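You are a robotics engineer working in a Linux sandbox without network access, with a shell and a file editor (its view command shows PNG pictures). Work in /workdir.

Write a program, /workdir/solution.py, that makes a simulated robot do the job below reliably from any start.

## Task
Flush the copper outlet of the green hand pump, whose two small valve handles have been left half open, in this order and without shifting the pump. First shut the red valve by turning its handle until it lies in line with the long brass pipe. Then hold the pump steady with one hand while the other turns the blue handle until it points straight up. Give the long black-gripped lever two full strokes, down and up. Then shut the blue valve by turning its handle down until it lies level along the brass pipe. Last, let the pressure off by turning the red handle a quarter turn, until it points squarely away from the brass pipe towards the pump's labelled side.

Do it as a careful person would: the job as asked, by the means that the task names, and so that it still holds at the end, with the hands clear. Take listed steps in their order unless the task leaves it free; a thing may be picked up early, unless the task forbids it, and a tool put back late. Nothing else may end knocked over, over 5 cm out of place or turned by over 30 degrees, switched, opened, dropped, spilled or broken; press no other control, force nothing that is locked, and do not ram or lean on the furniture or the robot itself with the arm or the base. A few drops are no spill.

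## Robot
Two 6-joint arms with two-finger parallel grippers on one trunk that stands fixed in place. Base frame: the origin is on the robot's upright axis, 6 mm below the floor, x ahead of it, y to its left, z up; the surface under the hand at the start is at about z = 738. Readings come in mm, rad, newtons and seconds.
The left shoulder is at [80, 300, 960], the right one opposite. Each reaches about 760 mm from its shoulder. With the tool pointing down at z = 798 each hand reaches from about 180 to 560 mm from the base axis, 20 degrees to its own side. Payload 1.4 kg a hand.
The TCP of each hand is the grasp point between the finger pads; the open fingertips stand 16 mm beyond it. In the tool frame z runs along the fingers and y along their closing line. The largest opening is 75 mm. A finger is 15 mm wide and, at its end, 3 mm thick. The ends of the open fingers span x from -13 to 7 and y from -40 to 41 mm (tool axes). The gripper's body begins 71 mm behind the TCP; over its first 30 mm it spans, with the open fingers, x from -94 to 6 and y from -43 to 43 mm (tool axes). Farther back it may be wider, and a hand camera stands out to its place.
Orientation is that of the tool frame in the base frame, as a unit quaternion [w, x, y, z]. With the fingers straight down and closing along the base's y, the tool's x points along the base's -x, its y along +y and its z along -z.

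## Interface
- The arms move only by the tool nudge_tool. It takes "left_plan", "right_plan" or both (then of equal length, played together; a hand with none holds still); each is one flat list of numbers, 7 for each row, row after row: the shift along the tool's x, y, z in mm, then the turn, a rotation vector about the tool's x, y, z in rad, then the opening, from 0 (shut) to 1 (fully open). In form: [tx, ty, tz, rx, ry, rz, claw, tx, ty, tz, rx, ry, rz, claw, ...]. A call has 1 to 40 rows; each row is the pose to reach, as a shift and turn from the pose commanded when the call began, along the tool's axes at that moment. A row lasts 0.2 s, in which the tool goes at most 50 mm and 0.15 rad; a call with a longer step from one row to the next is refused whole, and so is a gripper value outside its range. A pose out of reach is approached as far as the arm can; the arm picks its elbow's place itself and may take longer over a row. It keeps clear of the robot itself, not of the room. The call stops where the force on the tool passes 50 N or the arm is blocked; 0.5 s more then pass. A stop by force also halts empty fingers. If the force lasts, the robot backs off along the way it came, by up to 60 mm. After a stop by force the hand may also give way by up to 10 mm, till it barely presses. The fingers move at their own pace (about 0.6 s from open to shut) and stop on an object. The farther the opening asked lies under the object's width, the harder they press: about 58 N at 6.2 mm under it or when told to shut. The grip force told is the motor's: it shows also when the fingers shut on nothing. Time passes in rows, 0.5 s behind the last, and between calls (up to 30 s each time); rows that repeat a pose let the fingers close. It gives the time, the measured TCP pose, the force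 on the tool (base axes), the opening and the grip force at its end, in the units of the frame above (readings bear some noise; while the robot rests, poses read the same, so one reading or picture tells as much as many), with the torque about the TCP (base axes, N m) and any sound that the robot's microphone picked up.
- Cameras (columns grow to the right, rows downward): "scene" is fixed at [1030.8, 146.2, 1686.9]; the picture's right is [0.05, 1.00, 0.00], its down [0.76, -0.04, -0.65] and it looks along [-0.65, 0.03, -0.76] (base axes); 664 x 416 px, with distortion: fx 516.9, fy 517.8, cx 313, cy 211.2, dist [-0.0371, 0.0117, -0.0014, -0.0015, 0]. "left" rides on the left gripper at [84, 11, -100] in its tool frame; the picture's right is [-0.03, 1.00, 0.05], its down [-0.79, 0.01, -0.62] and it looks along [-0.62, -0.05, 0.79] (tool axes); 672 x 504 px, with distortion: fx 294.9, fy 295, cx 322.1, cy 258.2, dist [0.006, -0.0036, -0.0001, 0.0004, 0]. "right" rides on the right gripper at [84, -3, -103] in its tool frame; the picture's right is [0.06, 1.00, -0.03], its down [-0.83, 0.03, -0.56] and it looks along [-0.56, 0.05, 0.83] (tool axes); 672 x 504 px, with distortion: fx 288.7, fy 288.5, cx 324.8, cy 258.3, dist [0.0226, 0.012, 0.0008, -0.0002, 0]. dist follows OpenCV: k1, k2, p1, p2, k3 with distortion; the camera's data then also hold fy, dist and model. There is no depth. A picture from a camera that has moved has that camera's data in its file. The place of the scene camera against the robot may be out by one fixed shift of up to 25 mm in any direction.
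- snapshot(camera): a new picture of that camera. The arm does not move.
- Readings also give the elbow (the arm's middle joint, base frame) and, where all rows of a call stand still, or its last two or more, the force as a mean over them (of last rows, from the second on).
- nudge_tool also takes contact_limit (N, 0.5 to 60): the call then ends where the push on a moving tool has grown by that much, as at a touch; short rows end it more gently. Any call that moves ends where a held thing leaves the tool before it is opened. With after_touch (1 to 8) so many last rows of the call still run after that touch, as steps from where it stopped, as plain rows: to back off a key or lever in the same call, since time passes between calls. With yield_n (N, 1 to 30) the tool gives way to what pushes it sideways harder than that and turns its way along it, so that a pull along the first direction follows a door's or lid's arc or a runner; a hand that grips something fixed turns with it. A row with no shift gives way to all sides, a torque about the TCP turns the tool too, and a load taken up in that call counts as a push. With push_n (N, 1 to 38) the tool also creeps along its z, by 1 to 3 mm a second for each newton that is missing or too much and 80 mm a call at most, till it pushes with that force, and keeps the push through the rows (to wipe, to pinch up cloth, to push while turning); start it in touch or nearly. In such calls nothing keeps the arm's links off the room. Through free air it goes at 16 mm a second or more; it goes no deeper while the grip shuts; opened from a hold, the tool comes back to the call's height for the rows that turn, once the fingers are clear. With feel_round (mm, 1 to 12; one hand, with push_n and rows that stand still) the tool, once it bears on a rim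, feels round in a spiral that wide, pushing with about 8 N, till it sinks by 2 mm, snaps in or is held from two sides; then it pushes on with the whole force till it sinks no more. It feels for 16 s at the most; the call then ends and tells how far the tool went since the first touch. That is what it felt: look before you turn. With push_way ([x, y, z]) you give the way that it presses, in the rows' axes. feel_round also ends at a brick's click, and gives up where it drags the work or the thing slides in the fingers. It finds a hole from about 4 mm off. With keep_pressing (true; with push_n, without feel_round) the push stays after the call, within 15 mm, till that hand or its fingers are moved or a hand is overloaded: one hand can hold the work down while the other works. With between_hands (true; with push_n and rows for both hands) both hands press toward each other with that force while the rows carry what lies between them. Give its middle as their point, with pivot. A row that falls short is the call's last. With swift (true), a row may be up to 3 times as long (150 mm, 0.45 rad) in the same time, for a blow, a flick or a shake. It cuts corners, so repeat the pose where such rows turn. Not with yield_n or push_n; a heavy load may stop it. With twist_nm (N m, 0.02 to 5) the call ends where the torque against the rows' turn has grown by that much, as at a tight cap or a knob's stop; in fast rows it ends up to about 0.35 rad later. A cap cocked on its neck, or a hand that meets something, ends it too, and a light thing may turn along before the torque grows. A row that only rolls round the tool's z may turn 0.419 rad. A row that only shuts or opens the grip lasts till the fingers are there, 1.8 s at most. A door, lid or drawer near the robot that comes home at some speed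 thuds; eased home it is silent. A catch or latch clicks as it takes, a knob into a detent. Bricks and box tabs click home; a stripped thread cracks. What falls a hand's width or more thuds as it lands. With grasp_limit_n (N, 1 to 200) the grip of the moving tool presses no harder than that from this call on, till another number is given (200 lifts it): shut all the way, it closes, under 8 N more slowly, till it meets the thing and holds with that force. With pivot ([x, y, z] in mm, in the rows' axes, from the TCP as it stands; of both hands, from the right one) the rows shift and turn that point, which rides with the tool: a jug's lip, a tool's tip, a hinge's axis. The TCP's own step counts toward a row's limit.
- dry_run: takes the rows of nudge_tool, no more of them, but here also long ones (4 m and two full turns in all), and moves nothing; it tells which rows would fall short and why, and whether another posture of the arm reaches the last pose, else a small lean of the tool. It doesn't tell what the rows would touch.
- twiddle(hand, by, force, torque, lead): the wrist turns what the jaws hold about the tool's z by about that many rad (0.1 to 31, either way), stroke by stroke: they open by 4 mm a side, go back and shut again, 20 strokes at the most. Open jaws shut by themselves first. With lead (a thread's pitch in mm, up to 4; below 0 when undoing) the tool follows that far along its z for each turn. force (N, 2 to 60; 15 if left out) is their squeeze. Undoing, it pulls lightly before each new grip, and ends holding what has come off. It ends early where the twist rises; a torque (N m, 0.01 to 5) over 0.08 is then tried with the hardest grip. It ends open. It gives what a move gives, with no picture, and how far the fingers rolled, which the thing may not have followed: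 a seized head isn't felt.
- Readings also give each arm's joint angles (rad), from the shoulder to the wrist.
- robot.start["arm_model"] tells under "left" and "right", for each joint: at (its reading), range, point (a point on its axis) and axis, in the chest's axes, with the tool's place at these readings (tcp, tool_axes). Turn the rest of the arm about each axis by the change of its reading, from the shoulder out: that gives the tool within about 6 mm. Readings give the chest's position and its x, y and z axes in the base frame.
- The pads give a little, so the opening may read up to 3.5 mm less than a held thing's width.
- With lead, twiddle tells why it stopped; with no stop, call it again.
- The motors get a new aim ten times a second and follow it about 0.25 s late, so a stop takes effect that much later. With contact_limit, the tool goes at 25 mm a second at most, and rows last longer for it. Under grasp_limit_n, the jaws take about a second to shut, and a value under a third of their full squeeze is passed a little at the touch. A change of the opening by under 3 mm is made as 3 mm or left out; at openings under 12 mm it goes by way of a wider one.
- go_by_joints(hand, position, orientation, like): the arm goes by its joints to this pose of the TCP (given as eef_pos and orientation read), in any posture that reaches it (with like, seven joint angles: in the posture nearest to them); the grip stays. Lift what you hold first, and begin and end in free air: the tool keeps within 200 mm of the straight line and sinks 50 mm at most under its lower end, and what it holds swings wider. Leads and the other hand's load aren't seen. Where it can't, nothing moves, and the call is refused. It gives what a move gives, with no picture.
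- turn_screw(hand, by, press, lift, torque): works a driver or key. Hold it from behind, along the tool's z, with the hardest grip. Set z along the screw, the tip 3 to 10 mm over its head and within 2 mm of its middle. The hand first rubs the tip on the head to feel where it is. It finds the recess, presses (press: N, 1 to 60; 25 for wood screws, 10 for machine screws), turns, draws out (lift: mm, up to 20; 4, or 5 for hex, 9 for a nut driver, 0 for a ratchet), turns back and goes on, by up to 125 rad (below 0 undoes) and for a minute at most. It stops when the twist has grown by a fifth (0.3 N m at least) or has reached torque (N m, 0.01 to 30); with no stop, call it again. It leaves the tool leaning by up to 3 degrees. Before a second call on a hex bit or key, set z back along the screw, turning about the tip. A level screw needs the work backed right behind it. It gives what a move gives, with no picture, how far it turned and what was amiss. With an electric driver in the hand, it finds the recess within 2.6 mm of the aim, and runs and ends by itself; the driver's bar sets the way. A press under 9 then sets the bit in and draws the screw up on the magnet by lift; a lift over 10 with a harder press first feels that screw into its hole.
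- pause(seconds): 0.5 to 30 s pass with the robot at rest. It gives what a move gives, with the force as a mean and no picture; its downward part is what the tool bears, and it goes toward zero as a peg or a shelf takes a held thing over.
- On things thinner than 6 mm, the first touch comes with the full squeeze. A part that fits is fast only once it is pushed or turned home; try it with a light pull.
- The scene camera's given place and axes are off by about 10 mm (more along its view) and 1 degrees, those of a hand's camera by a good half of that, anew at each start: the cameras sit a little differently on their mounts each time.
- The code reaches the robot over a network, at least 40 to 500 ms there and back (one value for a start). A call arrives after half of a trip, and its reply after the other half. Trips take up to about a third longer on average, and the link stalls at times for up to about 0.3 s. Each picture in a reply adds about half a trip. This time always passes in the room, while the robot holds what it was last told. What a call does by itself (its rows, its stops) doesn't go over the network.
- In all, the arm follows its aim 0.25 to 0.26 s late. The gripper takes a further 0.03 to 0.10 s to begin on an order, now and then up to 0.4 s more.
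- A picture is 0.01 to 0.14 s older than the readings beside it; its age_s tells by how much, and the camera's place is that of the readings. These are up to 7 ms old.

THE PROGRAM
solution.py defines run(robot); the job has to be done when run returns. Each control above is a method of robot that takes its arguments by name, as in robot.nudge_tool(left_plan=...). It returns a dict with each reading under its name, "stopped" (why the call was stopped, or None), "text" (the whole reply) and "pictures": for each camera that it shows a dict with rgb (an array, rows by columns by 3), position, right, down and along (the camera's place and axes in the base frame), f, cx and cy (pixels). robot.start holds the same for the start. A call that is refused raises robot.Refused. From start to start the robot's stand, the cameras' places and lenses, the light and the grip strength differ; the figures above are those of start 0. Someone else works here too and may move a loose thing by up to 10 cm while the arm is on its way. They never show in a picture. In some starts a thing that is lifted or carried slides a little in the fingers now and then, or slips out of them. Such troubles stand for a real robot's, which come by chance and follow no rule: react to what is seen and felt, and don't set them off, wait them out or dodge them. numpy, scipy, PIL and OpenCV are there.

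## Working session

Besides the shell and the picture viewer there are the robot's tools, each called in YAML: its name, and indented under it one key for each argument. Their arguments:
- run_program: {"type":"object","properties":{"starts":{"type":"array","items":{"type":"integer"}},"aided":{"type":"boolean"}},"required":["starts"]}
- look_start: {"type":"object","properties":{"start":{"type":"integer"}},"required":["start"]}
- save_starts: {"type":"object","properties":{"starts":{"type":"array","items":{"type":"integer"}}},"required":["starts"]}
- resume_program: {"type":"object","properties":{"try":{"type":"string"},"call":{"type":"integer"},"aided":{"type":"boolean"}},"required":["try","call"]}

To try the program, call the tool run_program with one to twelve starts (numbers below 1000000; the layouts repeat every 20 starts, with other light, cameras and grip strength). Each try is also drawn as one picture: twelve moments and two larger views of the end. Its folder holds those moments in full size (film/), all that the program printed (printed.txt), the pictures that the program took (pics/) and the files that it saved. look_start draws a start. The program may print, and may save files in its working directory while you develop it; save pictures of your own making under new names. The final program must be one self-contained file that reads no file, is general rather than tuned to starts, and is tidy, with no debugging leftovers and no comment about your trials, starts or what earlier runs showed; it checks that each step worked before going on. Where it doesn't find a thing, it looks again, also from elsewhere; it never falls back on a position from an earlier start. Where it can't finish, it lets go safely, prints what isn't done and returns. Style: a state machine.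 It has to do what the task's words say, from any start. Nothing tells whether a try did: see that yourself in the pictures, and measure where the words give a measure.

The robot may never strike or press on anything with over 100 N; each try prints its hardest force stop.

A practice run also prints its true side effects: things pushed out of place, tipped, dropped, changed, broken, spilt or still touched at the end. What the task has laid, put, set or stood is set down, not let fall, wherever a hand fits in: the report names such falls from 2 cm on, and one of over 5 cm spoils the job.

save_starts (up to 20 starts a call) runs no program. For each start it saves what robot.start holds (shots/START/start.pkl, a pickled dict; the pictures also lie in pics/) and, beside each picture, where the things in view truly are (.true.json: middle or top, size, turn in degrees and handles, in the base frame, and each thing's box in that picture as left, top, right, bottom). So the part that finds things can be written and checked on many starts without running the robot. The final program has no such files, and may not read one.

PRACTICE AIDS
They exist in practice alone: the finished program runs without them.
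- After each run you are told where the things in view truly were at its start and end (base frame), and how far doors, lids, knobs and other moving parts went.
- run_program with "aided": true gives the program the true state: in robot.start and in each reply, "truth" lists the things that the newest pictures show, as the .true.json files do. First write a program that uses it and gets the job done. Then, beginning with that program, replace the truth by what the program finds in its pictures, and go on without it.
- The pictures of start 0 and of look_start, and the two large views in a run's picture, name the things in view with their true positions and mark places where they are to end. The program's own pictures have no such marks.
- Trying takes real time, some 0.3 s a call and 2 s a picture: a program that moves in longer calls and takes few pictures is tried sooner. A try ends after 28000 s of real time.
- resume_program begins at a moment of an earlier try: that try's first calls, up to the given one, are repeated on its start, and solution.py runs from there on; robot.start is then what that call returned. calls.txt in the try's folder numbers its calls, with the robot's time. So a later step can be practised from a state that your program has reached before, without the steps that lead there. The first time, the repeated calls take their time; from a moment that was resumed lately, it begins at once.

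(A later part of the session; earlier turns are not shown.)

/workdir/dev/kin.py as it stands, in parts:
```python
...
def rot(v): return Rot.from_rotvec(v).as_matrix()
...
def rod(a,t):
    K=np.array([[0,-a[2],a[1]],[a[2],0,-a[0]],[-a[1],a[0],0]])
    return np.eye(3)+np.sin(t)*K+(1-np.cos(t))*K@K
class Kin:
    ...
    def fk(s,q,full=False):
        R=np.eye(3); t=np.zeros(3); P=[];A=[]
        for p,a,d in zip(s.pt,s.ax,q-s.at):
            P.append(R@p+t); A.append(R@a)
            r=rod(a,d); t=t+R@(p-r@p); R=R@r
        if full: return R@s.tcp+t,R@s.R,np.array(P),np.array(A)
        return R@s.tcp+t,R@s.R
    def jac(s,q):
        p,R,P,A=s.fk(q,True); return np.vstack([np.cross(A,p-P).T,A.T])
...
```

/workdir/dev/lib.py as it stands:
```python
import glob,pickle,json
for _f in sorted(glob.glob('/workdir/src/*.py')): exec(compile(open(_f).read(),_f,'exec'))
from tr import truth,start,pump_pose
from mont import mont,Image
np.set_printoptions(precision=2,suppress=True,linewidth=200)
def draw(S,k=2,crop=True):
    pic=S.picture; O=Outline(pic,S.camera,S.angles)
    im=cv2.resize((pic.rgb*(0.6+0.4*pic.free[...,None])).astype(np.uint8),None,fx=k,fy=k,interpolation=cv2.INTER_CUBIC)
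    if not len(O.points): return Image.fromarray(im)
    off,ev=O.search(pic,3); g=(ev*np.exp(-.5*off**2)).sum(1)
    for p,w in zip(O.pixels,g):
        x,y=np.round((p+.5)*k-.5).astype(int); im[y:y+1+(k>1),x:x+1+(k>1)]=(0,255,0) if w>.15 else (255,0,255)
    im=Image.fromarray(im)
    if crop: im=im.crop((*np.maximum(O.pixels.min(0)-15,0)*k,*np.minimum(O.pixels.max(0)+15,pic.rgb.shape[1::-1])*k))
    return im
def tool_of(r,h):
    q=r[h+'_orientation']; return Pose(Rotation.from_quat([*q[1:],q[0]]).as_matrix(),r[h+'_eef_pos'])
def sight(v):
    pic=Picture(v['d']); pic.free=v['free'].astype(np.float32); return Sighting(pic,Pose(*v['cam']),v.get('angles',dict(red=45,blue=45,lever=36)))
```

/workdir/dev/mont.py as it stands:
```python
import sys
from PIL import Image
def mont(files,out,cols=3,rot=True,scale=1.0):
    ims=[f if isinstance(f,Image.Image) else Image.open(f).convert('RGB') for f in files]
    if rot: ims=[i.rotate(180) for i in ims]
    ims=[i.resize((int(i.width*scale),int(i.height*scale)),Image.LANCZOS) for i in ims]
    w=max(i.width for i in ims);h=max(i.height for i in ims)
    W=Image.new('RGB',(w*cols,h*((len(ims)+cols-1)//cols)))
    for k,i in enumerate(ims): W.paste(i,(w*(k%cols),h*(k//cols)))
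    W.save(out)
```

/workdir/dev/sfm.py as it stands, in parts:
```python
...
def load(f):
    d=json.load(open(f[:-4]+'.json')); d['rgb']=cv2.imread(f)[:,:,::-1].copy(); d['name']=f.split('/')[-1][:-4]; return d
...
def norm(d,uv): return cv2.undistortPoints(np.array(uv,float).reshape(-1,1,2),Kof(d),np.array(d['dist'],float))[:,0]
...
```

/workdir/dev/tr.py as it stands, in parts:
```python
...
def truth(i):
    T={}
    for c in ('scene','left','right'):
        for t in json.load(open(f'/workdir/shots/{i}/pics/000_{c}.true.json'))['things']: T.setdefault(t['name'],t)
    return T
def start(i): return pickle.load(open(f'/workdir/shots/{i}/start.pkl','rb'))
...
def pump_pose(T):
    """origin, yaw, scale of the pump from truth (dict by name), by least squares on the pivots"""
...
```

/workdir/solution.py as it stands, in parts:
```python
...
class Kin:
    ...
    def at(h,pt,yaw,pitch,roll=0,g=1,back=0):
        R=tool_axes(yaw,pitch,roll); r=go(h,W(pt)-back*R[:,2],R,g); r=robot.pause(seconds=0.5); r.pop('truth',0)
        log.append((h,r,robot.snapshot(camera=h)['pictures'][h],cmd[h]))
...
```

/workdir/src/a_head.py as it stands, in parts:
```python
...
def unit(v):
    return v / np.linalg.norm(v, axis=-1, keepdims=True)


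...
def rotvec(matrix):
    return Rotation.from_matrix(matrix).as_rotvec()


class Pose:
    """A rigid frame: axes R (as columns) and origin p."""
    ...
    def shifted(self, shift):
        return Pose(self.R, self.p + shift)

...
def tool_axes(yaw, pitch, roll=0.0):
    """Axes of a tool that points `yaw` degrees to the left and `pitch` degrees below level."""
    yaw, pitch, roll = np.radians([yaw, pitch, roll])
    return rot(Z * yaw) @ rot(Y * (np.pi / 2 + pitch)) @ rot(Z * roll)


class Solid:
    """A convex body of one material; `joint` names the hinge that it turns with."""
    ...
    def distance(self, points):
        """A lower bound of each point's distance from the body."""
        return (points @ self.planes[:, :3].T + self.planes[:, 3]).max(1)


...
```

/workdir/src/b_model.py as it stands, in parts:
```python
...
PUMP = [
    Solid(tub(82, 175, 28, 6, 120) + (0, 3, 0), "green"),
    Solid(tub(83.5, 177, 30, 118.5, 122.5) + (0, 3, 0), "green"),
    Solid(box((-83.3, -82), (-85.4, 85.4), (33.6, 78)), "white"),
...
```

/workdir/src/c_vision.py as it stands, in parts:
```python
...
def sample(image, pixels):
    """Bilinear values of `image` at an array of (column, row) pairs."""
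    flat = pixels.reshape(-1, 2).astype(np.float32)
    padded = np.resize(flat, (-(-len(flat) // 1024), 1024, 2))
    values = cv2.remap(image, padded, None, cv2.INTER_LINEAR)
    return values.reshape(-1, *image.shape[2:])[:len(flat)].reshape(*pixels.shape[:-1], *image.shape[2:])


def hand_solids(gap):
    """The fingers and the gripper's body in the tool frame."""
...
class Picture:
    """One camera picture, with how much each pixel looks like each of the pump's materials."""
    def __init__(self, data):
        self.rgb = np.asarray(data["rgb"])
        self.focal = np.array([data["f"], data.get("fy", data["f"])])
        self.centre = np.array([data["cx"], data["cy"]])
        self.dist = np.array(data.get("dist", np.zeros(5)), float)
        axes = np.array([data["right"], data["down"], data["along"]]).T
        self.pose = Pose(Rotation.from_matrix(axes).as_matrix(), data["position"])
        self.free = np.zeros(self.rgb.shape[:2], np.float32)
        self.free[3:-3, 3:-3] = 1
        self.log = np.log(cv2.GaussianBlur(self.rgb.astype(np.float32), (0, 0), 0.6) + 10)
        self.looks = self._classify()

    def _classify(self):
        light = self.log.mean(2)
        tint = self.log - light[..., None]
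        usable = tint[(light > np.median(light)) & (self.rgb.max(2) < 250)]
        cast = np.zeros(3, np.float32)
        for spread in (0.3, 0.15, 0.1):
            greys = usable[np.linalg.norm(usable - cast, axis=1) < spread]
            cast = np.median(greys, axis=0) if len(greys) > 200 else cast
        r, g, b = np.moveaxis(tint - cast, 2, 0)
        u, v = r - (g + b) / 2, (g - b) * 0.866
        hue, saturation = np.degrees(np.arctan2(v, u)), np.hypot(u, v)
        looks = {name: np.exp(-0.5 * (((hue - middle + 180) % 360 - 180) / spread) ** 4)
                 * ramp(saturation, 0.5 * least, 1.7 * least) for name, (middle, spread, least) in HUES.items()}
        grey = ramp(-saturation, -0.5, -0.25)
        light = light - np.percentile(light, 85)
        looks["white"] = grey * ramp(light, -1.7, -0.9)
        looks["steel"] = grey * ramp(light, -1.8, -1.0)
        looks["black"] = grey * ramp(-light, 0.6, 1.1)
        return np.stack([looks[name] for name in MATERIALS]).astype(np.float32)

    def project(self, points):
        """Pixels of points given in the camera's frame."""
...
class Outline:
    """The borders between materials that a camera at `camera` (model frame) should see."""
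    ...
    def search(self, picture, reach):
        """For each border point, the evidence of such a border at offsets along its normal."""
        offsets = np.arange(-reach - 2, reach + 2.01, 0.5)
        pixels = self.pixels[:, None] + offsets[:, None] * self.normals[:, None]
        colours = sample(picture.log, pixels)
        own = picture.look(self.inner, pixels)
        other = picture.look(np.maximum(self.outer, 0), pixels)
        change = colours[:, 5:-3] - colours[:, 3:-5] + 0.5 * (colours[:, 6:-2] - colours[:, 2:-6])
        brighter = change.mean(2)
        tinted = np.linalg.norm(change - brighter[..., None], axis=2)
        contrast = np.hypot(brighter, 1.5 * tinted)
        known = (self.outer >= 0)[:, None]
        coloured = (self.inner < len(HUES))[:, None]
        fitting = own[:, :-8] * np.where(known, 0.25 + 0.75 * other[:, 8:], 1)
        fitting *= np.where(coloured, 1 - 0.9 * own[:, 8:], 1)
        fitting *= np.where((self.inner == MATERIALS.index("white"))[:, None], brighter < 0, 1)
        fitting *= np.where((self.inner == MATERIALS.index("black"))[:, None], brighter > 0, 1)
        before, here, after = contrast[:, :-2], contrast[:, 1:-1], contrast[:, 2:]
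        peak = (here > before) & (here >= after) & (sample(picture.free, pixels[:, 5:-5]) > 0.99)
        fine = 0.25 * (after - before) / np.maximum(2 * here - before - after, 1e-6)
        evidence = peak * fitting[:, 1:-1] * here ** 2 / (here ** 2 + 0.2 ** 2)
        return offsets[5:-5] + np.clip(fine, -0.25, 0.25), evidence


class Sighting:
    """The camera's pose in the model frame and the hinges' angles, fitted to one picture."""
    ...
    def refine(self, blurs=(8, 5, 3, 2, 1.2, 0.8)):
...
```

View /workdir/pics/z.png

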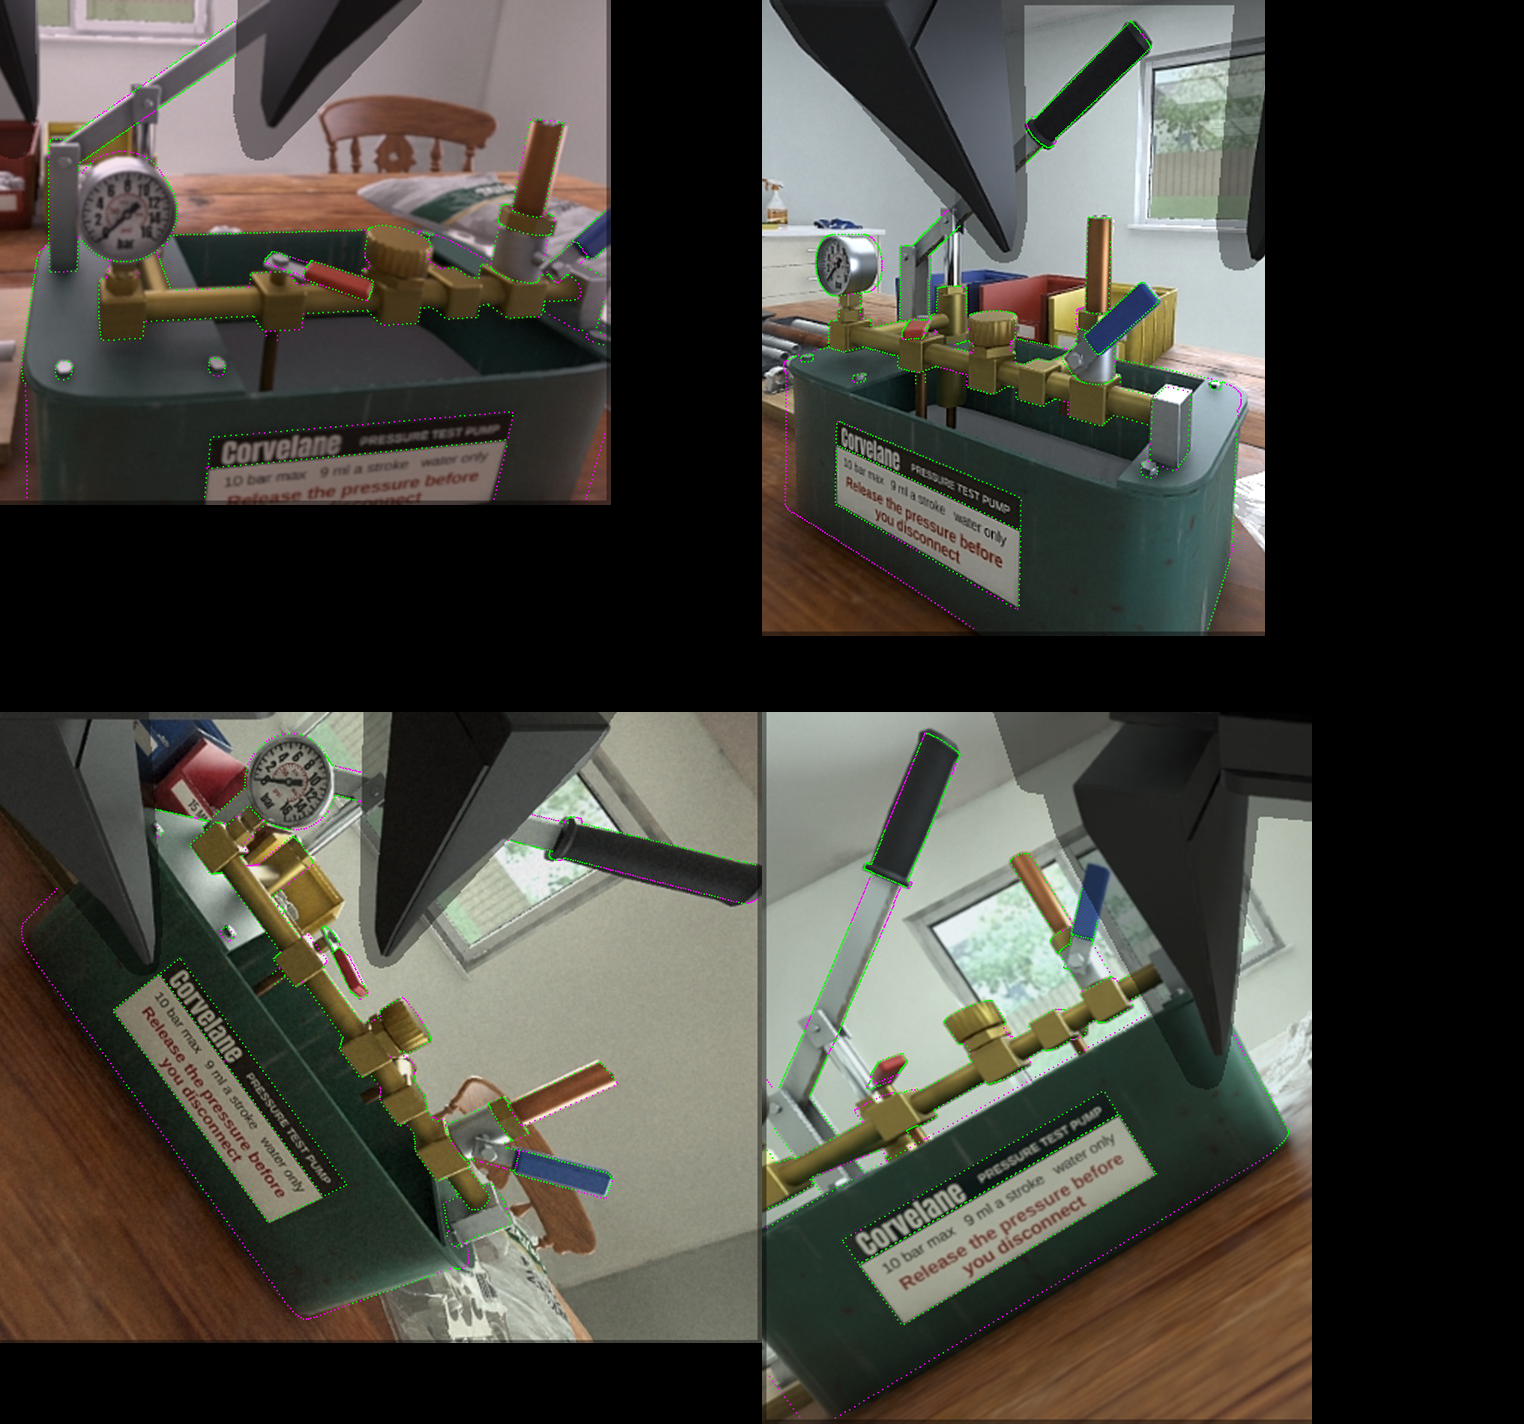

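```bash
cd /workdir/src && python3 - <<'E'
s=open('c_vision.py').read()
s=s.replace('''        self.log = np.log(cv2.GaussianBlur(self.rgb.astype(np.float32), (0, 0), 0.6) + 10)
''','''        self.smooth = cv2.GaussianBlur(self.rgb.astype(np.float32), (0, 0), 0.6)
''').replace('''        light = self.log.mean(2)
        tint = self.log - light[..., None]
''','''        log = np.log(self.smooth + 10)
        light = log.mean(2)
        tint = log - light[..., None]
''').replace("sample(picture.log, pixels)","sample(picture.smooth, pixels)").replace('''        evidence = peak * fitting[:, 1:-1] * here ** 2 / (here ** 2 + 0.2 ** 2)
''','''        faint = 0.15 * (colours[:, 5:-5].mean(2) + 15)
        evidence = peak * fitting[:, 1:-1] * here ** 2 / (here ** 2 + faint ** 2)
''')
open('c_vision.py','w').write(s)
E
cd ../dev; python3 shape.py > /dev/null; cat > tank.py <<'E'
from lib import *
from scipy.optimize import minimize
D=[sight(v) for v in pickle.load(open('views.pkl','rb')) if v['match']>.44]
D=[S for S in D if S.refine((1,)).support>280][::2]; print(len(D))
def score(x,bl):
    hx,hy,r,b,hx2,hy2,r2,t,oy=x
    PUMP[0]=Solid(tub(hx,hy,r,b,119)+(0,oy,0),'green'); PUMP[1]=Solid(tub(hx2,hy2,r2,118.5,t)+(0,oy,0),'green'); tot=0;n=0
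    for S in D:
        O=Outline(S.picture,S.camera,S.angles); m=O.owners<2
        for k in('pixels','normals','inner','outer','weights'): setattr(O,k,getattr(O,k)[m])
        off,ev=O.search(S.picture,6); tot+=((ev*np.exp(-.5*(off/bl)**2)).max(1)*O.weights).sum(); n+=O.weights.sum()
    return tot/n
x=np.array([82,178,35,5,83.5,180,36,122.5,0.])
for bl,st in((2,2),(1,1),(.8,.5)):
    best=score(x,bl)
    for k in range(9):
        for sg in(1,-1):
            while True:
                y=x.copy(); y[k]+=sg*st*(2 if k in(2,6) else 1); v=score(y,bl)
                if v>best: best,x=v,y
                else: break
    print(x,best)
E
time python3 tank.py
```

```text
17
[ 78.  174.   27.    5.   81.5 180.   32.  122.5   0. ] 0.3097018995143323
[ 78.  173.   25.    6.   82.5 180.   34.  122.5   0. ] 0.24003362185595076
[ 78.  173.   25.    5.5  82.5 180.   33.  122.5   0. ] 0.21223534627372673
real	0m34.829s
user	0m59.006s
sys	0m0.759s
```

```bash
cd /workdir/dev && python3 - <<'E'
s=open('tank.py').read()
s=s.replace("hx,hy,r,b,hx2,hy2,r2,t,oy=x","hx,hy,r,b,hx2,hy2,r2,t,oy=x").replace("Solid(tub(hx,hy,r,b,119)+(0,oy,0),'green')","Solid(np.vstack([tub(hx,hy,r,b,b+.1),tub(hx2-oy,hy2-oy,r2-oy,118.9,119)]),'green')").replace("tub(hx2,hy2,r2,118.5,t)+(0,oy,0)","tub(hx2,hy2,r2,118.5,t)").replace("[82,178,35,5,83.5,180,36,122.5,0.]","[78,173,28,5.5,82.5,180,33,122.5,2.]").replace("((2,2),(1,1),(.8,.5))","((1.5,1),(.8,.5))")
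open('tank.py','w').write(s)
E
python3 tank.py; cat > fing.py <<'E'
from lib import *
D=pickle.load(open('views.pkl','rb')); ims=[]
for k in (0,10,17,36):
    v=D[k]; pic=Picture(v['d']); M=Pose(*v['mount']).inv()
    for side in(-1,1):
        c=pic.project(M([0,side*39,16])).round().astype(int); x0,y0=c[0]-45,c[1]-30
        im=cv2.resize(pic.rgb[y0:y0+100,x0:x0+90],None,fx=4,fy=4,interpolation=cv2.INTER_CUBIC); im=(255*(im/255)**.7).astype(np.uint8)
        for p in pic.project(M(hand_solids(75)[(side+1)//2].edges[:,0])): cv2.circle(im,(int((p[0]-x0+.5)*4),int((p[1]-y0+.5)*4)),1,(0,255,0),-1)
        ims.append(Image.fromarray(im))
mont(ims,'/workdir/pics/z.png',4,False)
E
python3 fing.py
```

```text
17
[ 72.  172.   26.    4.5  81.5 180.   33.  122.5   3. ] 0.28895856426164046
[ 75.  171.5  25.    4.   82.  179.5  32.  122.5   3.5] 0.2292820050338502
```

View /workdir/pics/z.png

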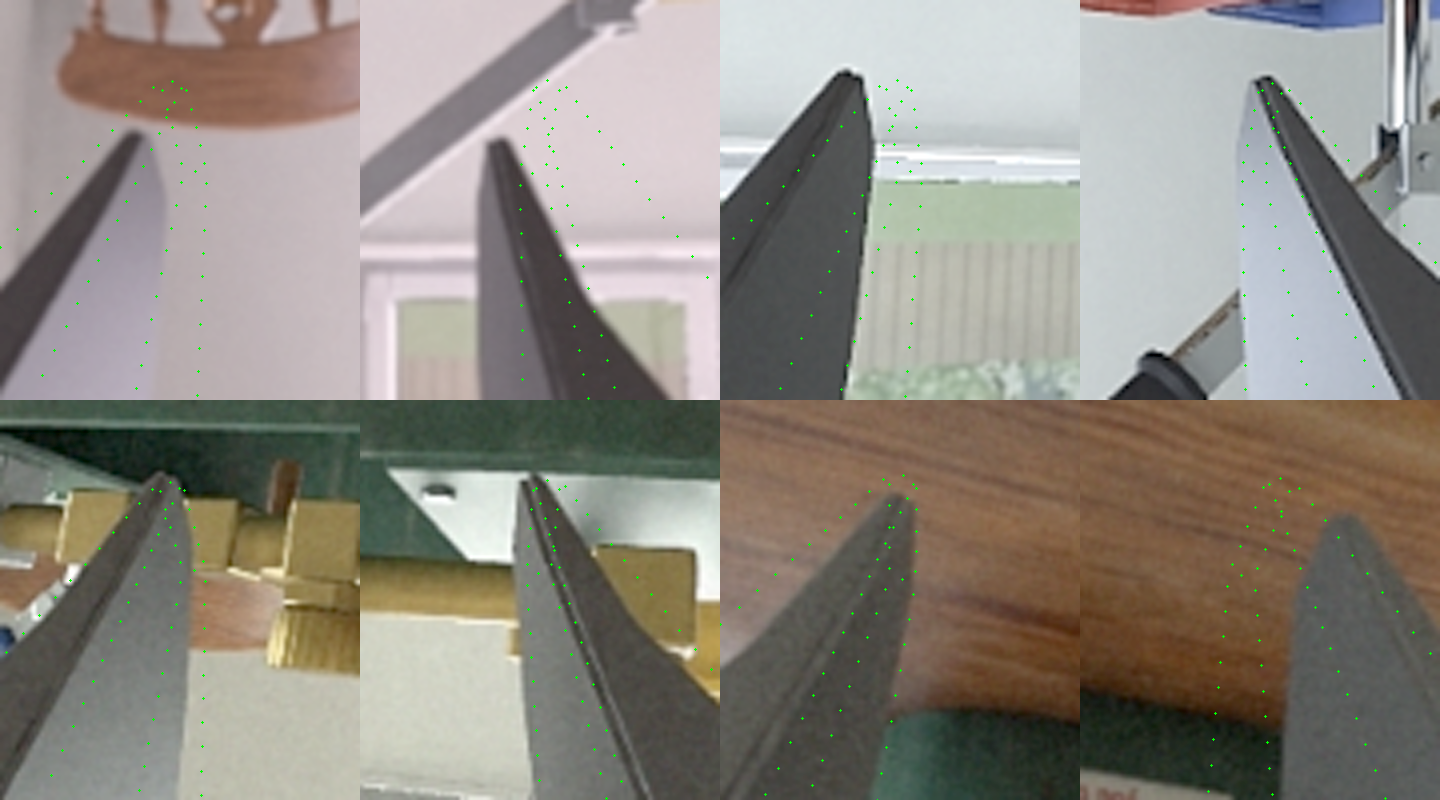

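```bash
cd /workdir/src && python3 - <<'E'
s=open('b_model.py').read()
s=s.replace("tub(82, 175, 28, 6, 120) + (0, 3, 0)","np.vstack([tub(75, 171.5, 25, 4, 5), tub(79, 176, 29, 118, 119)])").replace("tub(83.5, 177, 30, 118.5, 122.5) + (0, 3, 0)","tub(82, 179.5, 32, 118.5, 122.5)")
open('b_model.py','w').write(s)
E
cat >> c_vision.py <<'E'

FINGER_RIM = np.array([(6, 19, -52), (6, 7, -22), (6, 3, 16), (6, 0, 16), (-8, 0, 16), (-60, 0, -38)], float)


def find_mount(pictures, mount, gap):
    """Correct the camera's place on the hand by where the open fingers show in its pictures."""
    pieces = [(a + (b - a) * t, unit(b - a)) for a, b in zip(FINGER_RIM, FINGER_RIM[1:])
              for t in np.linspace(0.1, 0.9, 4 + int(np.linalg.norm(b - a) / 4))]
    rim = np.array(pieces) + ((0, gap / 2, 0), (0, 0, 0))
    rim = np.vstack([rim, rim * (1, -1, 1)])
    points, lens = mount.inv()(rim[:, 0]), pictures[0]
    along = lens.project(points + rim[:, 1] @ mount.R) - lens.project(points)
    normals = unit(along[:, ::-1] * (1, -1))
    shift = np.zeros(3)
    for span, step, blur in ((18, 1.0, 1.5), (2, 0.2, 0.5)):
        line = np.arange(-span, span + 0.01, step)
        shifts = shift + np.stack(np.meshgrid(line, line, line[::2] * (1 if span > 5 else 2)), -1).reshape(-1, 3)
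        pixels = lens.project(points - shifts[:, None])
        scores = np.zeros(len(shifts))
        for picture in pictures:
            image = cv2.GaussianBlur(picture.smooth, (0, 0), blur)
            change = sample(image, pixels + normals) - sample(image, pixels - normals)
            contrast = np.linalg.norm(change + 2 * (change - change.mean(2, keepdims=True)), axis=2)
            scores += (contrast / (contrast + 40)).mean(1) / len(pictures)
        shift = shifts[np.argmax(scores - 5e-5 * (shifts ** 2).sum(1))]
    return mount.shifted(mount.R @ shift), scores.max()

E
cd ../dev; cat > fing2.py <<'E'
from lib import *
from scipy.optimize import minimize
L=[]
for i in range(20):
    st=start(i)
    for h in HANDS:
        pic=Picture(st['pictures'][h]); pic.looks=None; m=tool_of(st,h).inv()@pic.pose; L.append([pic,m,st[h+'_finger_gap'],None])
def rimscore(F):
    pieces=[(a+(b-a)*t,unit(b-a)) for (a,b),n in zip(zip(F,F[1:]),(12,14,3,5,20)) for t in np.linspace(.1,.9,n)]; tot=0
    for pic,m,gap,m2 in L:
        rim=np.array(pieces)+((0,gap/2,0),(0,0,0)); rim=np.vstack([rim,rim*(1,-1,1)]); p=m2.inv()(rim[:,0]); px=pic.project(p); n=unit((pic.project(p+rim[:,1]@m2.R)-px)[:,::-1]*(1,-1))
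        c=sample(pic.smooth,px+n)-sample(pic.smooth,px-n); c=np.linalg.norm(c+2*(c-c.mean(1,keepdims=True)),axis=1); tot+=(c/(c+40)).mean()
    return tot/len(L)
for it in range(4):
    sc=[]
    for l in L: l[3],s=find_mount([l[0]],l[1],l[2]); sc.append(s)
    d=np.array([l[3].p-l[1].p for l in L]); print(d.mean(0),d.std(0),np.mean(sc))
    idx=[(0,1),(1,1),(1,2),(2,1),(3,1),(4,0),(4,1),(5,1),(2,2),(3,2)]
    def mk(x):
        F=FINGER_RIM.copy()
        for (a,b),v in zip(idx,x): F[a,b]+=v
        return F
    x=minimize(lambda x:-rimscore(mk(x))+1e-4*(x**2).sum(),np.zeros(len(idx)),method='Powell',bounds=[(-3,3)]*len(idx),options=dict(maxfev=400)).x; FINGER_RIM[:]=mk(x); print(FINGER_RIM.round(1).tolist())
print(np.c_[d,sc].round(1).T)
E
time python3 fing2.py
```

```text
[-4.72 -0.07  1.4 ] [4.53 3.39 6.36] 0.35418361201882365
[[6.0, 19.3, -52.0], [6.0, 6.7, -21.9], [6.0, 1.9, 16.0], [6.0, -0.6, 15.0], [-11.0, -0.2, 16.0], [-60.0, 2.3, -38.0]]
[-4.78 -0.06  1.89] [4.55 3.38 6.45] 0.426154762506485
[[6.0, 19.8, -52.0], [6.0, 6.2, -20.9], [6.0, -0.1, 13.1], [6.0, -1.2, 13.5], [-11.6, -0.3, 16.0], [-60.0, 2.5, -38.0]]
[-5.07 -0.08  1.53] [4.4  3.32 6.21] 0.49613789841532707
[[6.0, 19.8, -52.0], [6.0, 6.2, -19.4], [6.0, -0.8, 11.7], [6.0, -1.0, 11.7], [-10.7, -0.5, 16.0], [-60.0, 2.6, -38.0]]
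[-5.02 -0.12  1.75] [4.44 3.32 6.23] 0.5144064433872699
[[6.0, 20.1, -52.0], [6.0, 5.9, -19.0], [6.0, -0.4, 10.1], [6.0, -1.5, 9.9], [-10.6, -0.6, 16.0], [-60.0, 2.6, -38.0]]
[[  1.7 -10.2  -5.   -3.7  -8.8 -10.    1.3 -10.4  -4.7   1.5   2.2  -6.2  -2.2  -8.4   5.   -1.5   1.3 -13.9  -4.3  -9.5  -2.2  -5.7  -6.   -8.6   2.  -10.1  -4.7  -4.1  -7.3 -11.2  -6.2  -8.3
   -1.9  -2.3  -3.2 -10.7  -4.5 -10.9  -4.8  -4.5]
 [  5.1   3.2   3.8   0.2   3.9  -0.8  -5.2   4.7   1.2   3.2   3.9  -1.8   1.5  -0.3  -1.7   2.1   2.3  -4.8  -2.6  -1.8  -4.4  -6.5   0.3   3.6   0.1  -0.4  -1.9   2.2  -7.1  -4.9  -5.1   3.8
   -1.5   3.6   3.9  -3.6  -0.8  -0.6   0.7  -2.2]
 [  2.2   7.4   1.4   1.3   0.1   6.5  -1.6  12.6  -1.7   1.4   1.3   0.1  -5.7  10.9  -8.1  -4.9  -7.3   3.6   9.8  13.    1.3   1.9  -3.8   7.    4.2  -3.4 -11.1  -0.6   1.7  12.   -3.9   8.2
    2.4   9.6  -0.9   8.7  -7.6   9.9  -0.8  -6.9]
 [  0.5   0.5   0.4   0.4   0.4   0.5   0.5   0.5   0.5   0.5   0.4   0.6   0.6   0.6   0.5   0.6   0.4   0.5   0.5   0.5   0.4   0.5   0.5   0.7   0.5   0.5   0.5   0.6   0.5   0.4   0.5   0.5
    0.5   0.6   0.6   0.5   0.5   0.6   0.5   0.6]]
real	1m12.120s
user	1m5.998s
sys	0m10.205s
```

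```bash
cd /workdir/dev; cat > fing3.py <<'E'
from lib import *
FINGER_RIM[:]=[[6.0, 20.1, -52.0], [6.0, 5.9, -19.0], [6.0, 0.5, 10.1], [6.0, -1.5, 9.9], [-10.6, -0.6, 16.0], [-60.0, 2.6, -38.0]]
D=pickle.load(open('views.pkl','rb')); cams=[]
for i in range(20):
    st=start(i)
    for h in HANDS:
        pic=Picture(st['pictures'][h]); m=tool_of(st,h).inv()@pic.pose; ps=[(pic,st[h+'_finger_gap'])]
        vs=[v for v in D if v['i']==i and v['h']==h and i]
        for g in(0,38,75): ps+=[(Picture(v['d']),v['r'][h+'_finger_gap']) for v in vs if abs(v['r'][h+'_finger_gap']-g)<3][:2]
        for p,g in ps: p.looks=p.free=None
        cams.append([ps,m,find_mount([p for p,g in ps if g>70],m,75)[0],i,h])
F=FINGER_RIM.copy(); N=(12,14,3,5,20)
Wt=np.array([np.eye(6)[k]*(1-t)+np.eye(6)[k+1]*t for k,n in enumerate(N) for t in np.linspace(.15,.85,n)]); seg=np.repeat(range(5),N)
for it in range(10):
    n=18+4*len(cams); H=np.zeros((n,n)); g=np.zeros(n); E=[]
    for c,(ps,m,m2,i,h) in enumerate(cams):
        for pic,gap in ps:
            for side in(1,-1):
                mir=np.array([1,side,1]); p=m2.inv()((Wt@F+(0,gap/2,0))*mir); px=pic.project(p); t=unit(np.diff(F,axis=0))[seg]*mir
                nn=unit((pic.project(p+t@m2.R)-px)[:,::-1]*(1,-1)); off=np.arange(-4,4.01,.25)
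                q=px[:,None]+off[:,None]*nn[:,None]; ct=np.linalg.norm(sample(pic.smooth,q+.7*nn[:,None])-sample(pic.smooth,q-.7*nn[:,None]),axis=2)
                k=(ct*np.exp(-.5*(off/2.5)**2)).argmax(1); win=abs(off-off[k][:,None])<1.1; k=(ct*win).argmax(1); e=off[k]; cm=ct[range(len(k)),k]
                w=cm**2/(cm**2+20**2)/(1+(e/(2 if it<3 else .7))**2)*((seg<2) if gap<50 else 1)
                sl=np.stack([((pic.project(p+.1*a)-px)*nn).sum(1)*10 for a in(X,Y,Z)],1)
                J=np.zeros((len(e),n)); J[:,:18]=(Wt[:,:,None]*((sl@m2.R.T)*mir)[:,None]).reshape(-1,18); J[:,18+4*c:21+4*c]=-sl@m2.R.T; J[:,21+4*c]=np.cross(sl,p)[:,2]
                H+=J.T@(w[:,None]*J); g+=J.T@(w*e); E.append((round(gap),(w*e*side)[seg<2].sum()/w[seg<2].sum(),np.sqrt((w*e*e).sum()/w.sum())))
        ii=np.arange(18+4*c,21+4*c); H[ii,ii]+=1/16; g[ii]+=(m.p-m2.p)/16
    for a,b,val in((0,0,F[2,0]),(1,0,F[2,0]),(3,0,F[2,0])):
        r=np.zeros(n); r[3*a+b]=1; r[6]=-1; H+=100*np.outer(r,r); g+=100*r*(val-F[a,b])
    H[2,2]+=1e3; H[17,17]+=1e3
    d=np.linalg.solve(H+.3*np.diag(np.arange(n)<18),g); F+=d[:18].reshape(6,3)
    for c,C in enumerate(cams): C[2]=Pose(C[2].R@rot(Z*d[21+4*c]),C[2].p+d[18+4*c:21+4*c])
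E=np.array(E); print(F.round(1).tolist()); print([(g,E[abs(E[:,0]-g)<3,1:].mean(0)) for g in(0,38,75)])
d=np.array([[*(C[1].R.T@(C[2].p-C[1].p)),np.degrees(rotvec(C[1].R.T@C[2].R)[2])] for C in cams]); print(d[::2].mean(0),d[::2].std(0),d[1::2].mean(0),d[1::2].std(0))
print([(C[3],C[4],x.round(1)) for C,x in zip(cams,d) if len(C[0])>1 or C[3]==0])
pickle.dump({(C[3],C[4]):(C[2].R,C[2].p) for C in cams},open('mounts.pkl','wb'))
E
time python3 fing3.py
```

```text
[[7.8, 22.7, -52.0], [7.8, 6.5, -13.5], [7.8, 1.8, 13.1], [7.8, -1.2, 11.8], [-5.4, -1.4, 9.5], [-49.6, 1.7, -38.0]]
[(0, array([0.28, 0.62])), (38, array([-0.44,  0.58])), (75, array([0.05, 0.36]))]
[-0.35  0.04 -3.82 -0.02] [3.24 4.17 4.37 0.46] [-0.22  0.08  3.88  0.19] [3.41 3.32 5.88 0.24]
[(0, 'left', array([ 4.7, -6. , -3.8, -0.5])), (0, 'right', array([3. , 1.5, 7.1, 0.2])), (4, 'left', array([ 1. ,  1.1, -2.9, -0.2])), (4, 'right', array([ 4.3, -5. , -3.2,  0.1])), (9, 'left', array([-2.6, -4.5,  6. , -0.3])), (9, 'right', array([-2. , -2.9, 11.7, -0.2])), (10, 'left', array([-4.2, -1.9, -1.8,  0.8])), (10, 'right', array([-6.3, -0.2,  0.2,  0.5])), (17, 'left', array([ 3.5,  0.5, -3.7,  0. ])), (17, 'right', array([-4.6,  0.4,  8.2,  0. ]))]
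real	0m39.001s
user	0m35.775s
sys	0m5.432s
```

```bash
cd /workdir/src && python3 - <<'E'
import re
s=open('c_vision.py').read()
s=re.sub(r"FINGER_RIM = .*\n","FINGER_RIM = np.array([(6.5, 22.7, -49), (6.5, 6.5, -10.5), (6.5, 1.8, 16.1), (6.5, -1.2, 14.8),\n                       (-6.7, -1.4, 12.5), (-50.9, 1.7, -35)])     # a finger's outline, from its pad\n",s)
open('c_vision.py','w').write(s)
E
cd ../dev; cat > err.py <<'E'
from lib import *; from kin import Kin
D=pickle.load(open('views.pkl','rb')); MM=pickle.load(open('mounts.pkl','rb'))
for i in(4,9,10,17):
    st=start(i); o,a,s=pump_pose(truth(i)); Rp=rot(Z*a)
    for h in HANDS:
        K=Kin(st,h); m=Pose(*MM[i,h]).shifted([-1.3,0,3]); rows=[];Js=[];Ws=[]
        for v in D:
            if (v['i'],v['h'])!=(i,h): continue
            S=sight(v).refine((4,2,1,.8))
            if S.support<230: continue
            T=Pose(Rp@S.camera.R,o+s*Rp@S.camera.p)@m.inv(); Rd=tool_of(v['r'],h); q=np.array(v['r'][h+'_joint angles'])[K.idx]
            e=np.r_[T.p-Rd.p,np.degrees(rotvec(T.R@Rd.R.T))]; rows.append(e); J=K.jac(q); J[:3]*=np.pi/180; Js.append(J)
            C=np.linalg.inv(S.information); d=T.p-(o+s*Rp@S.camera.p); A=np.eye(6); A[:3,3:]=np.cross(np.eye(3),d).T; sd=np.sqrt(np.diag(A@C@A.T)); sd[3:]=np.degrees(sd[3:]); Ws.append(np.r_[sd,np.linalg.norm(K.fk(q)[0]-Rd.p),S.match])
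        w=np.tile([1,1,1,4,4,4],len(rows)); x=np.linalg.lstsq(np.vstack(Js)*w[:,None],np.ravel(rows)*w)[0]
        print(i,h,'offsets',x)
        for e,J,sd in zip(rows,Js,Ws): print('   ',e.round(1),(e-J@x).round(1),sd.round(1))
E
python3 err.py | tr -s ' '
```

```text
4 left offsets [-0.94 0.18 -0.4 2.37 -1.1 0.01]
 [-1.8 7.2 -2.9 0.6 2.5 0.5] [2.2 1.2 1.3 0.2 0.3 0.3] [0.4 0.4 0.5 0.1 0.2 0.1 0.6 0.6]
 [ 0.2 8. -9. 0.7 0.8 -0.1] [ 0.2 1.8 -2.2 -0.2 -1.2 -0. ] [0.1 0.1 0.2 0. 0.1 0. 0.1 0.5]
 [-3.5 5.5 -7.3 0.9 2.1 -0.3] [-2.2 -0.5 -0.9 0. 0.1 -0.3] [0.2 0.2 0.2 0. 0.1 0.1 0.2 0.6]
 [-2.8 3.4 -2.6 0.4 2.8 -0.1] [-0.1 -1.9 2.1 0.2 0.6 -0.2] [0.2 0.3 0.3 0. 0.1 0.1 0.7 0.6]
4 right offsets [-1.8 0.91 0.2 1.06 -2.22 0.94]
 [-3.8 -1.8 -7.3 1.5 3. -0.5] [0.1 2.5 0.9 0.2 0.3 0. ] [0.4 0.3 0.4 0. 0.1 0.1 0.7 0.6]
 [-2.4 -7. -7.8 0.5 2.8 -0.8] [ 0.1 -1.1 2.2 -0.3 0.1 0. ] [0.5 0.4 0.5 0. 0.1 0.1 0.6 0.6]
 [ -1.8 -6.1 -13.9 0.8 2.3 -0.5] [ 1.1 -1.1 -3.5 0.1 -0.5 0. ] [0.4 0.3 0.5 0.1 0.1 0.1 0.4 0.6]
9 left offsets [-0.05 0.63 -1.3 3.33 0.46 -4.2 ]
 [-3.3 2.3 -8.3 3.9 0.5 -1.9] [-1.1 -3.8 -2.8 0.1 -0.5 0.7] [0.5 1.2 0.5 0.1 0.1 0.2 0.5 0.6]
 [ 3. 7.3 -8. 5.1 0.3 -1.8] [ 1.8 3.6 -1.2 0.2 -0.3 -0.2] [0.2 0.3 0.2 0. 0.1 0.1 0.4 0.6]
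 [ 0. 6.2 -7.7 4.8 1.1 -2.2] [-0.1 0.8 1. 0.1 0.4 -0.6] [0.2 0.5 0.6 0. 0.1 0.1 0.1 0.6]
 [-1.9 1.8 -6.4 3.8 0.9 -2.1] [ 0.3 -1.9 3.2 0.2 0.3 0.1] [0.2 0.6 0.5 0. 0.1 0.1 0.7 0.6]
9 right offsets [-0.05 0.16 -0.19 1.26 1.66 -0.52]
 [-0.1 -5.9 -3.8 -1.9 0.5 -1.3] [-0.4 0.4 0.7 0. 0.1 -0.2] [0.7 0.5 0.7 0.1 0.1 0.1 0.7 0.6]
 [ 0.8 -7. -3. -2.1 -0. -0.8] [ 0.6 -0.2 -0.7 -0.1 -0.1 0.2] [0.6 0.6 1. 0.1 0.2 0.1 1. 0.6]
10 left offsets [ 0.4 -0.13 -0.6 1.54 1.02 -0.39]
 [-1.7 1.5 5. 1.3 0.3 -0. ] [ 2.6 -2.3 2.7 -0. -0. 0.5] [0.7 0.9 0.8 0.1 0.2 0.2 0.7 0.6]
 [-0.9 2.9 6.5 1.6 0.9 -0. ] [ 2.2 -0. 4. 0.2 0.6 0.5] [0.3 0.4 0.6 0.1 0.2 0.1 0.3 0.6]
 [-3.9 2.3 1.3 1.4 0.4 0. ] [-0.8 0.1 0.3 0.2 0. 0. ] [0.4 0.3 0.3 0.1 0.1 0.1 0.8 0.6]
 [-2.8 2.8 -2.4 1.2 -1.1 -0. ] [-0.9 1.7 -3.5 0. -1.5 -0.3] [0.1 0.1 0.1 0. 0.1 0. 0.6 0.5]
 [-4. 1. -1.3 1.4 0.4 0.1] [-2. -0.6 -1.8 0.3 0.1 -0.2] [0.1 0.1 0.1 0. 0.1 0. 0.8 0.6]
 [-3.8 -0.1 0.3 1.3 0.6 0.1] [-1.7 -0.7 0.6 0.2 0.1 -0. ] [0.2 0.2 0.2 0. 0.1 0.1 1. 0.6]
10 right offsets [-0.15 -1.35 1. 0.56 -0.4 -0.23]
 [-6.2 -3.3 2.1 -0. 0.8 0.1] [-1.1 -0.3 3.7 0.1 0.5 -0.2] [0.4 0.4 0.5 0. 0.1 0.1 0.6 0.6]
 [-3.6 -4.8 -0.2 -0.2 0.5 0.2] [ 0.8 -0.1 0. -0.1 0.1 -0. ] [0.4 0.3 0.4 0. 0.1 0.1 0.5 0.6]
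 [-4.3 -3.6 -4.8 -0.2 -0.5 0.4] [ 0. 0.5 -3.4 -0.1 -0.8 0.1] [0.3 0.4 0.4 0.1 0.1 0.1 0.6 0.5]
17 left offsets [-0.63 2.11 -1.72 3.59 0.47 -0.53]
 [-0.3 7.5 -9.2 2.7 3.7 0.7] [1.1 0.4 1.3 0.5 0.3 0.1] [0.3 0.3 0.3 0. 0.1 0.1 0.4 0.6]
 [ 3.3 8.5 -15.9 2.2 2.4 0.3] [ 0.7 2.1 -0.3 -0.6 -0.7 -0.5] [0.1 0.1 0.2 0. 0.1 0.1 0.3 0.5]
 [ 1.4 6.9 -16.3 2.3 2.8 0.6] [-0.7 0.5 -2.1 -0.3 -0.3 -0.2] [0.1 0.2 0.1 0. 0.1 0.1 0.5 0.6]
 [ 1.1 3.2 -11.9 2.2 4.2 0.8] [-0.2 -2.6 1.3 0.5 0.7 0.1] [0.2 0.3 0.2 0. 0.1 0.1 0.2 0.6]
17 right offsets [-0.69 -1.28 1.84 -0.98 -1.68 0.59]
 [-6.2 -1.2 0.3 1.5 0.5 -0.1] [-0.3 0.3 1.8 -0. 0.3 -0.4] [0.4 0.3 0.4 0. 0.1 0.1 0.2 0.5]
 [-3.6 -3.5 -2.4 1.4 0.7 0.2] [ 0.6 -0.9 0.3 -0.2 0.2 0.1] [0.5 0.4 0.5 0. 0.1 0.1 0.4 0.5]
 [-4.9 -1.4 -5.5 1.7 -0.1 0.6] [-0.2 0.8 -1.9 0.2 -0.5 0.2] [0.3 0.3 0.5 0.1 0.1 0.1 0.6 0.5]
```

```bash
cd /workdir/dev
cat > clear.py <<'E'
from lib import *; from kin import Kin
from functools import lru_cache
def surf(c,step=5):
    c=np.array(c,float); H=ConvexHull(c); P=[]
    for s in H.simplices:
        a,b,d=c[s]; n=int(max(np.linalg.norm(a-b),np.linalg.norm(a-d),np.linalg.norm(b-d))/step)+1
        P+=[a+(b-a)*i/n+(d-a)*j/n for i in range(n+1) for j in range(n+1-i)]
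    P=np.vstack([c,P]); return P[np.unique((P/step*1.3).round(),axis=0,return_index=True)[1]]
@lru_cache(None)
def hand_pts(gap):
    P=[]
    for sd in(-1,1):
        y=lambda t:sd*(gap/2+t)
        mid=box((6.5,),(y(0),y(6.5)),(-10.5,))+box((-32,),(y(0),y(5)),(-10.5,))
        P+=[surf(box((-8,6.5),(y(-1),y(2)),(16,))+mid,3),surf(mid+box((-72,6.5),(y(0),y(23)),(-49,))+box((-94,6.5),(y(0),y(27)),(-60,-71)),7)]
    P+=[surf(box((-94,6),(-45,45),(-71,-103)),8),surf(rod((-44,0,-103),(-44,0,-225),31,10),12),surf(box((-100,-60),(-25,25),(-103,-215)),12),surf(rod((-20,0,-140),(90,0,-138),7,6),8),surf(rod((82,0,-100),(108,0,-145),20,8),7)]
    return np.vstack(P)
OBST=[Solid(box((-83,-77),(-170,170),(0,121)),'frontwall'),Solid(box((77,83),(-170,170),(0,121)),'backwall'),Solid(box((-82,82),(70,180),(0,123)),'deck'),Solid(box((-82,82),(-180,-140),(0,123)),'deck2'),Solid(box((31,49),(95,115),(170,255)),'piston')]+PUMP[4:]
def clearance(R,p,gap,s,angles,skip=lambda o:False,who=False):
    """R,p: tool in the model frame (p in model units)"""
    P=hand_pts(round(gap))@R.T/s+p; best=(999,None)
    for o in OBST:
        if skip(o): continue
        Q=HINGES[o.joint].at(angles[o.joint]).inv()(P) if o.joint else P
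        Q=Q[((Q-o.middle)**2).sum(1)<(o.radius+min(best[0],45))**2]
        if len(Q): best=min(best,(o.distance(Q).min(),o.material+str(o.middle.round())),key=lambda b:b[0])
    return (round(best[0]*s,1),best[1]) if who else best[0]*s
ST={i:(start(i),*pump_pose(truth(i))) for i in range(20)}
KK={h:Kin(ST[0][0],h) for h in HANDS}
def world(i,R,p): _,o,a,s=ST[i]; Rp=rot(Z*a); return o+s*Rp@p,Rp@R
def margin(h,p,R):
    """closed form: spare reach (mm) and spare wrist angle (deg)"""
    base=np.array([60,300 if h=='left' else -300,960]); w=p+R@[-44,0,-185]-base
    az=np.arctan2(w[1],w[0]); L=rot(-Z*az)@R; z=L[:,2]; pitch=np.arctan2(-z[2],z[0]); yaw=np.arcsin(z[1])
    r=np.array([np.hypot(*w[:2])-20-70*np.cos(pitch),w[2]+70*np.sin(pitch)]); return 516-np.linalg.norm(r)
if __name__=='__main__':
    K=KK['left']; p,R,P,A=K.fk(K.at,True); print((P-p)@R,A@R,np.linalg.norm(np.diff(P,axis=0),axis=1))
E
python3 clear.py
```

```text
[[ 333.21   -2.93  -23.19]
 [ 313.88   -2.58  -64.41]
 [ 200.36   -0.24 -302.78]
 [ -43.99    0.54 -240.25]
 [ -83.5     0.23 -166.29]
 [ -43.97    0.06 -130.94]] [[-0.02 -0.01  1.  ]
 [ 0.01  1.    0.01]
 [ 0.01  1.    0.01]
 [ 0.01  1.    0.01]
 [-1.    0.01  0.  ]
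 [-0.    0.   -1.  ]] [ 45.53 264.04 252.22  83.86  53.03]
```

```bash
cd /workdir/dev; sed -i 's/-44,0,-185/-44,0,-166.3/; s/70\*np/74*np/g' clear.py; cat > lev.py <<'E'
from clear import *
import itertools
def grip(r,yaw,pitch,side):
    z=tool_axes(yaw,pitch)[:,2]; x=side*unit(Y-z[1]*z); R=np.c_[x,np.cross(z,x),z]
    return Pose(R,np.array([40,160-r,205.])+R@[6,0,2])
out=[]
for h,yaws in(('left',range(-50,11,10)),('right',range(0,61,10))):
  for r,yaw,pitch,side in itertools.product((225,245,270,295),yaws,range(10,56,7),(1,-1)):
    G=grip(r,yaw,pitch,side); poses=[HINGES['lever'].at(t)@G for t in(-2,18,38)]
    m=np.array([[margin(h,*world(i,P.R,P.p)) for P in poses] for i in range(20)])
    if (m.min(1)>0).sum()<6: continue
    c=clearance(G.R,G.p,24,.93,dict(red=0,blue=90,lever=0),lambda o:o.joint=='lever' and o.material=='black',True)
    if c[0]>6: out.append((h,r,yaw,pitch,side,c,m.min(0).round(),(m.min(1)>8).sum()))
for h in HANDS:
    best=0
    for o in sorted([o for o in out if o[0]==h],key=lambda o:-o[6].min()):
        if o[5][0]>best-2: print(*o); best=max(best,o[5][0])
E
python3 lev.py | sed 's/np.float64//' | tr -s ' '
```

```text
left 245 -10 31 -1 ((6.6), 'steel[ 40. 60. 205.]') [-15. -13. -6.] 13
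left 245 -10 38 -1 ((7.0), 'steel[ 40. 60. 205.]') [-38. -33. -26.] 8
```

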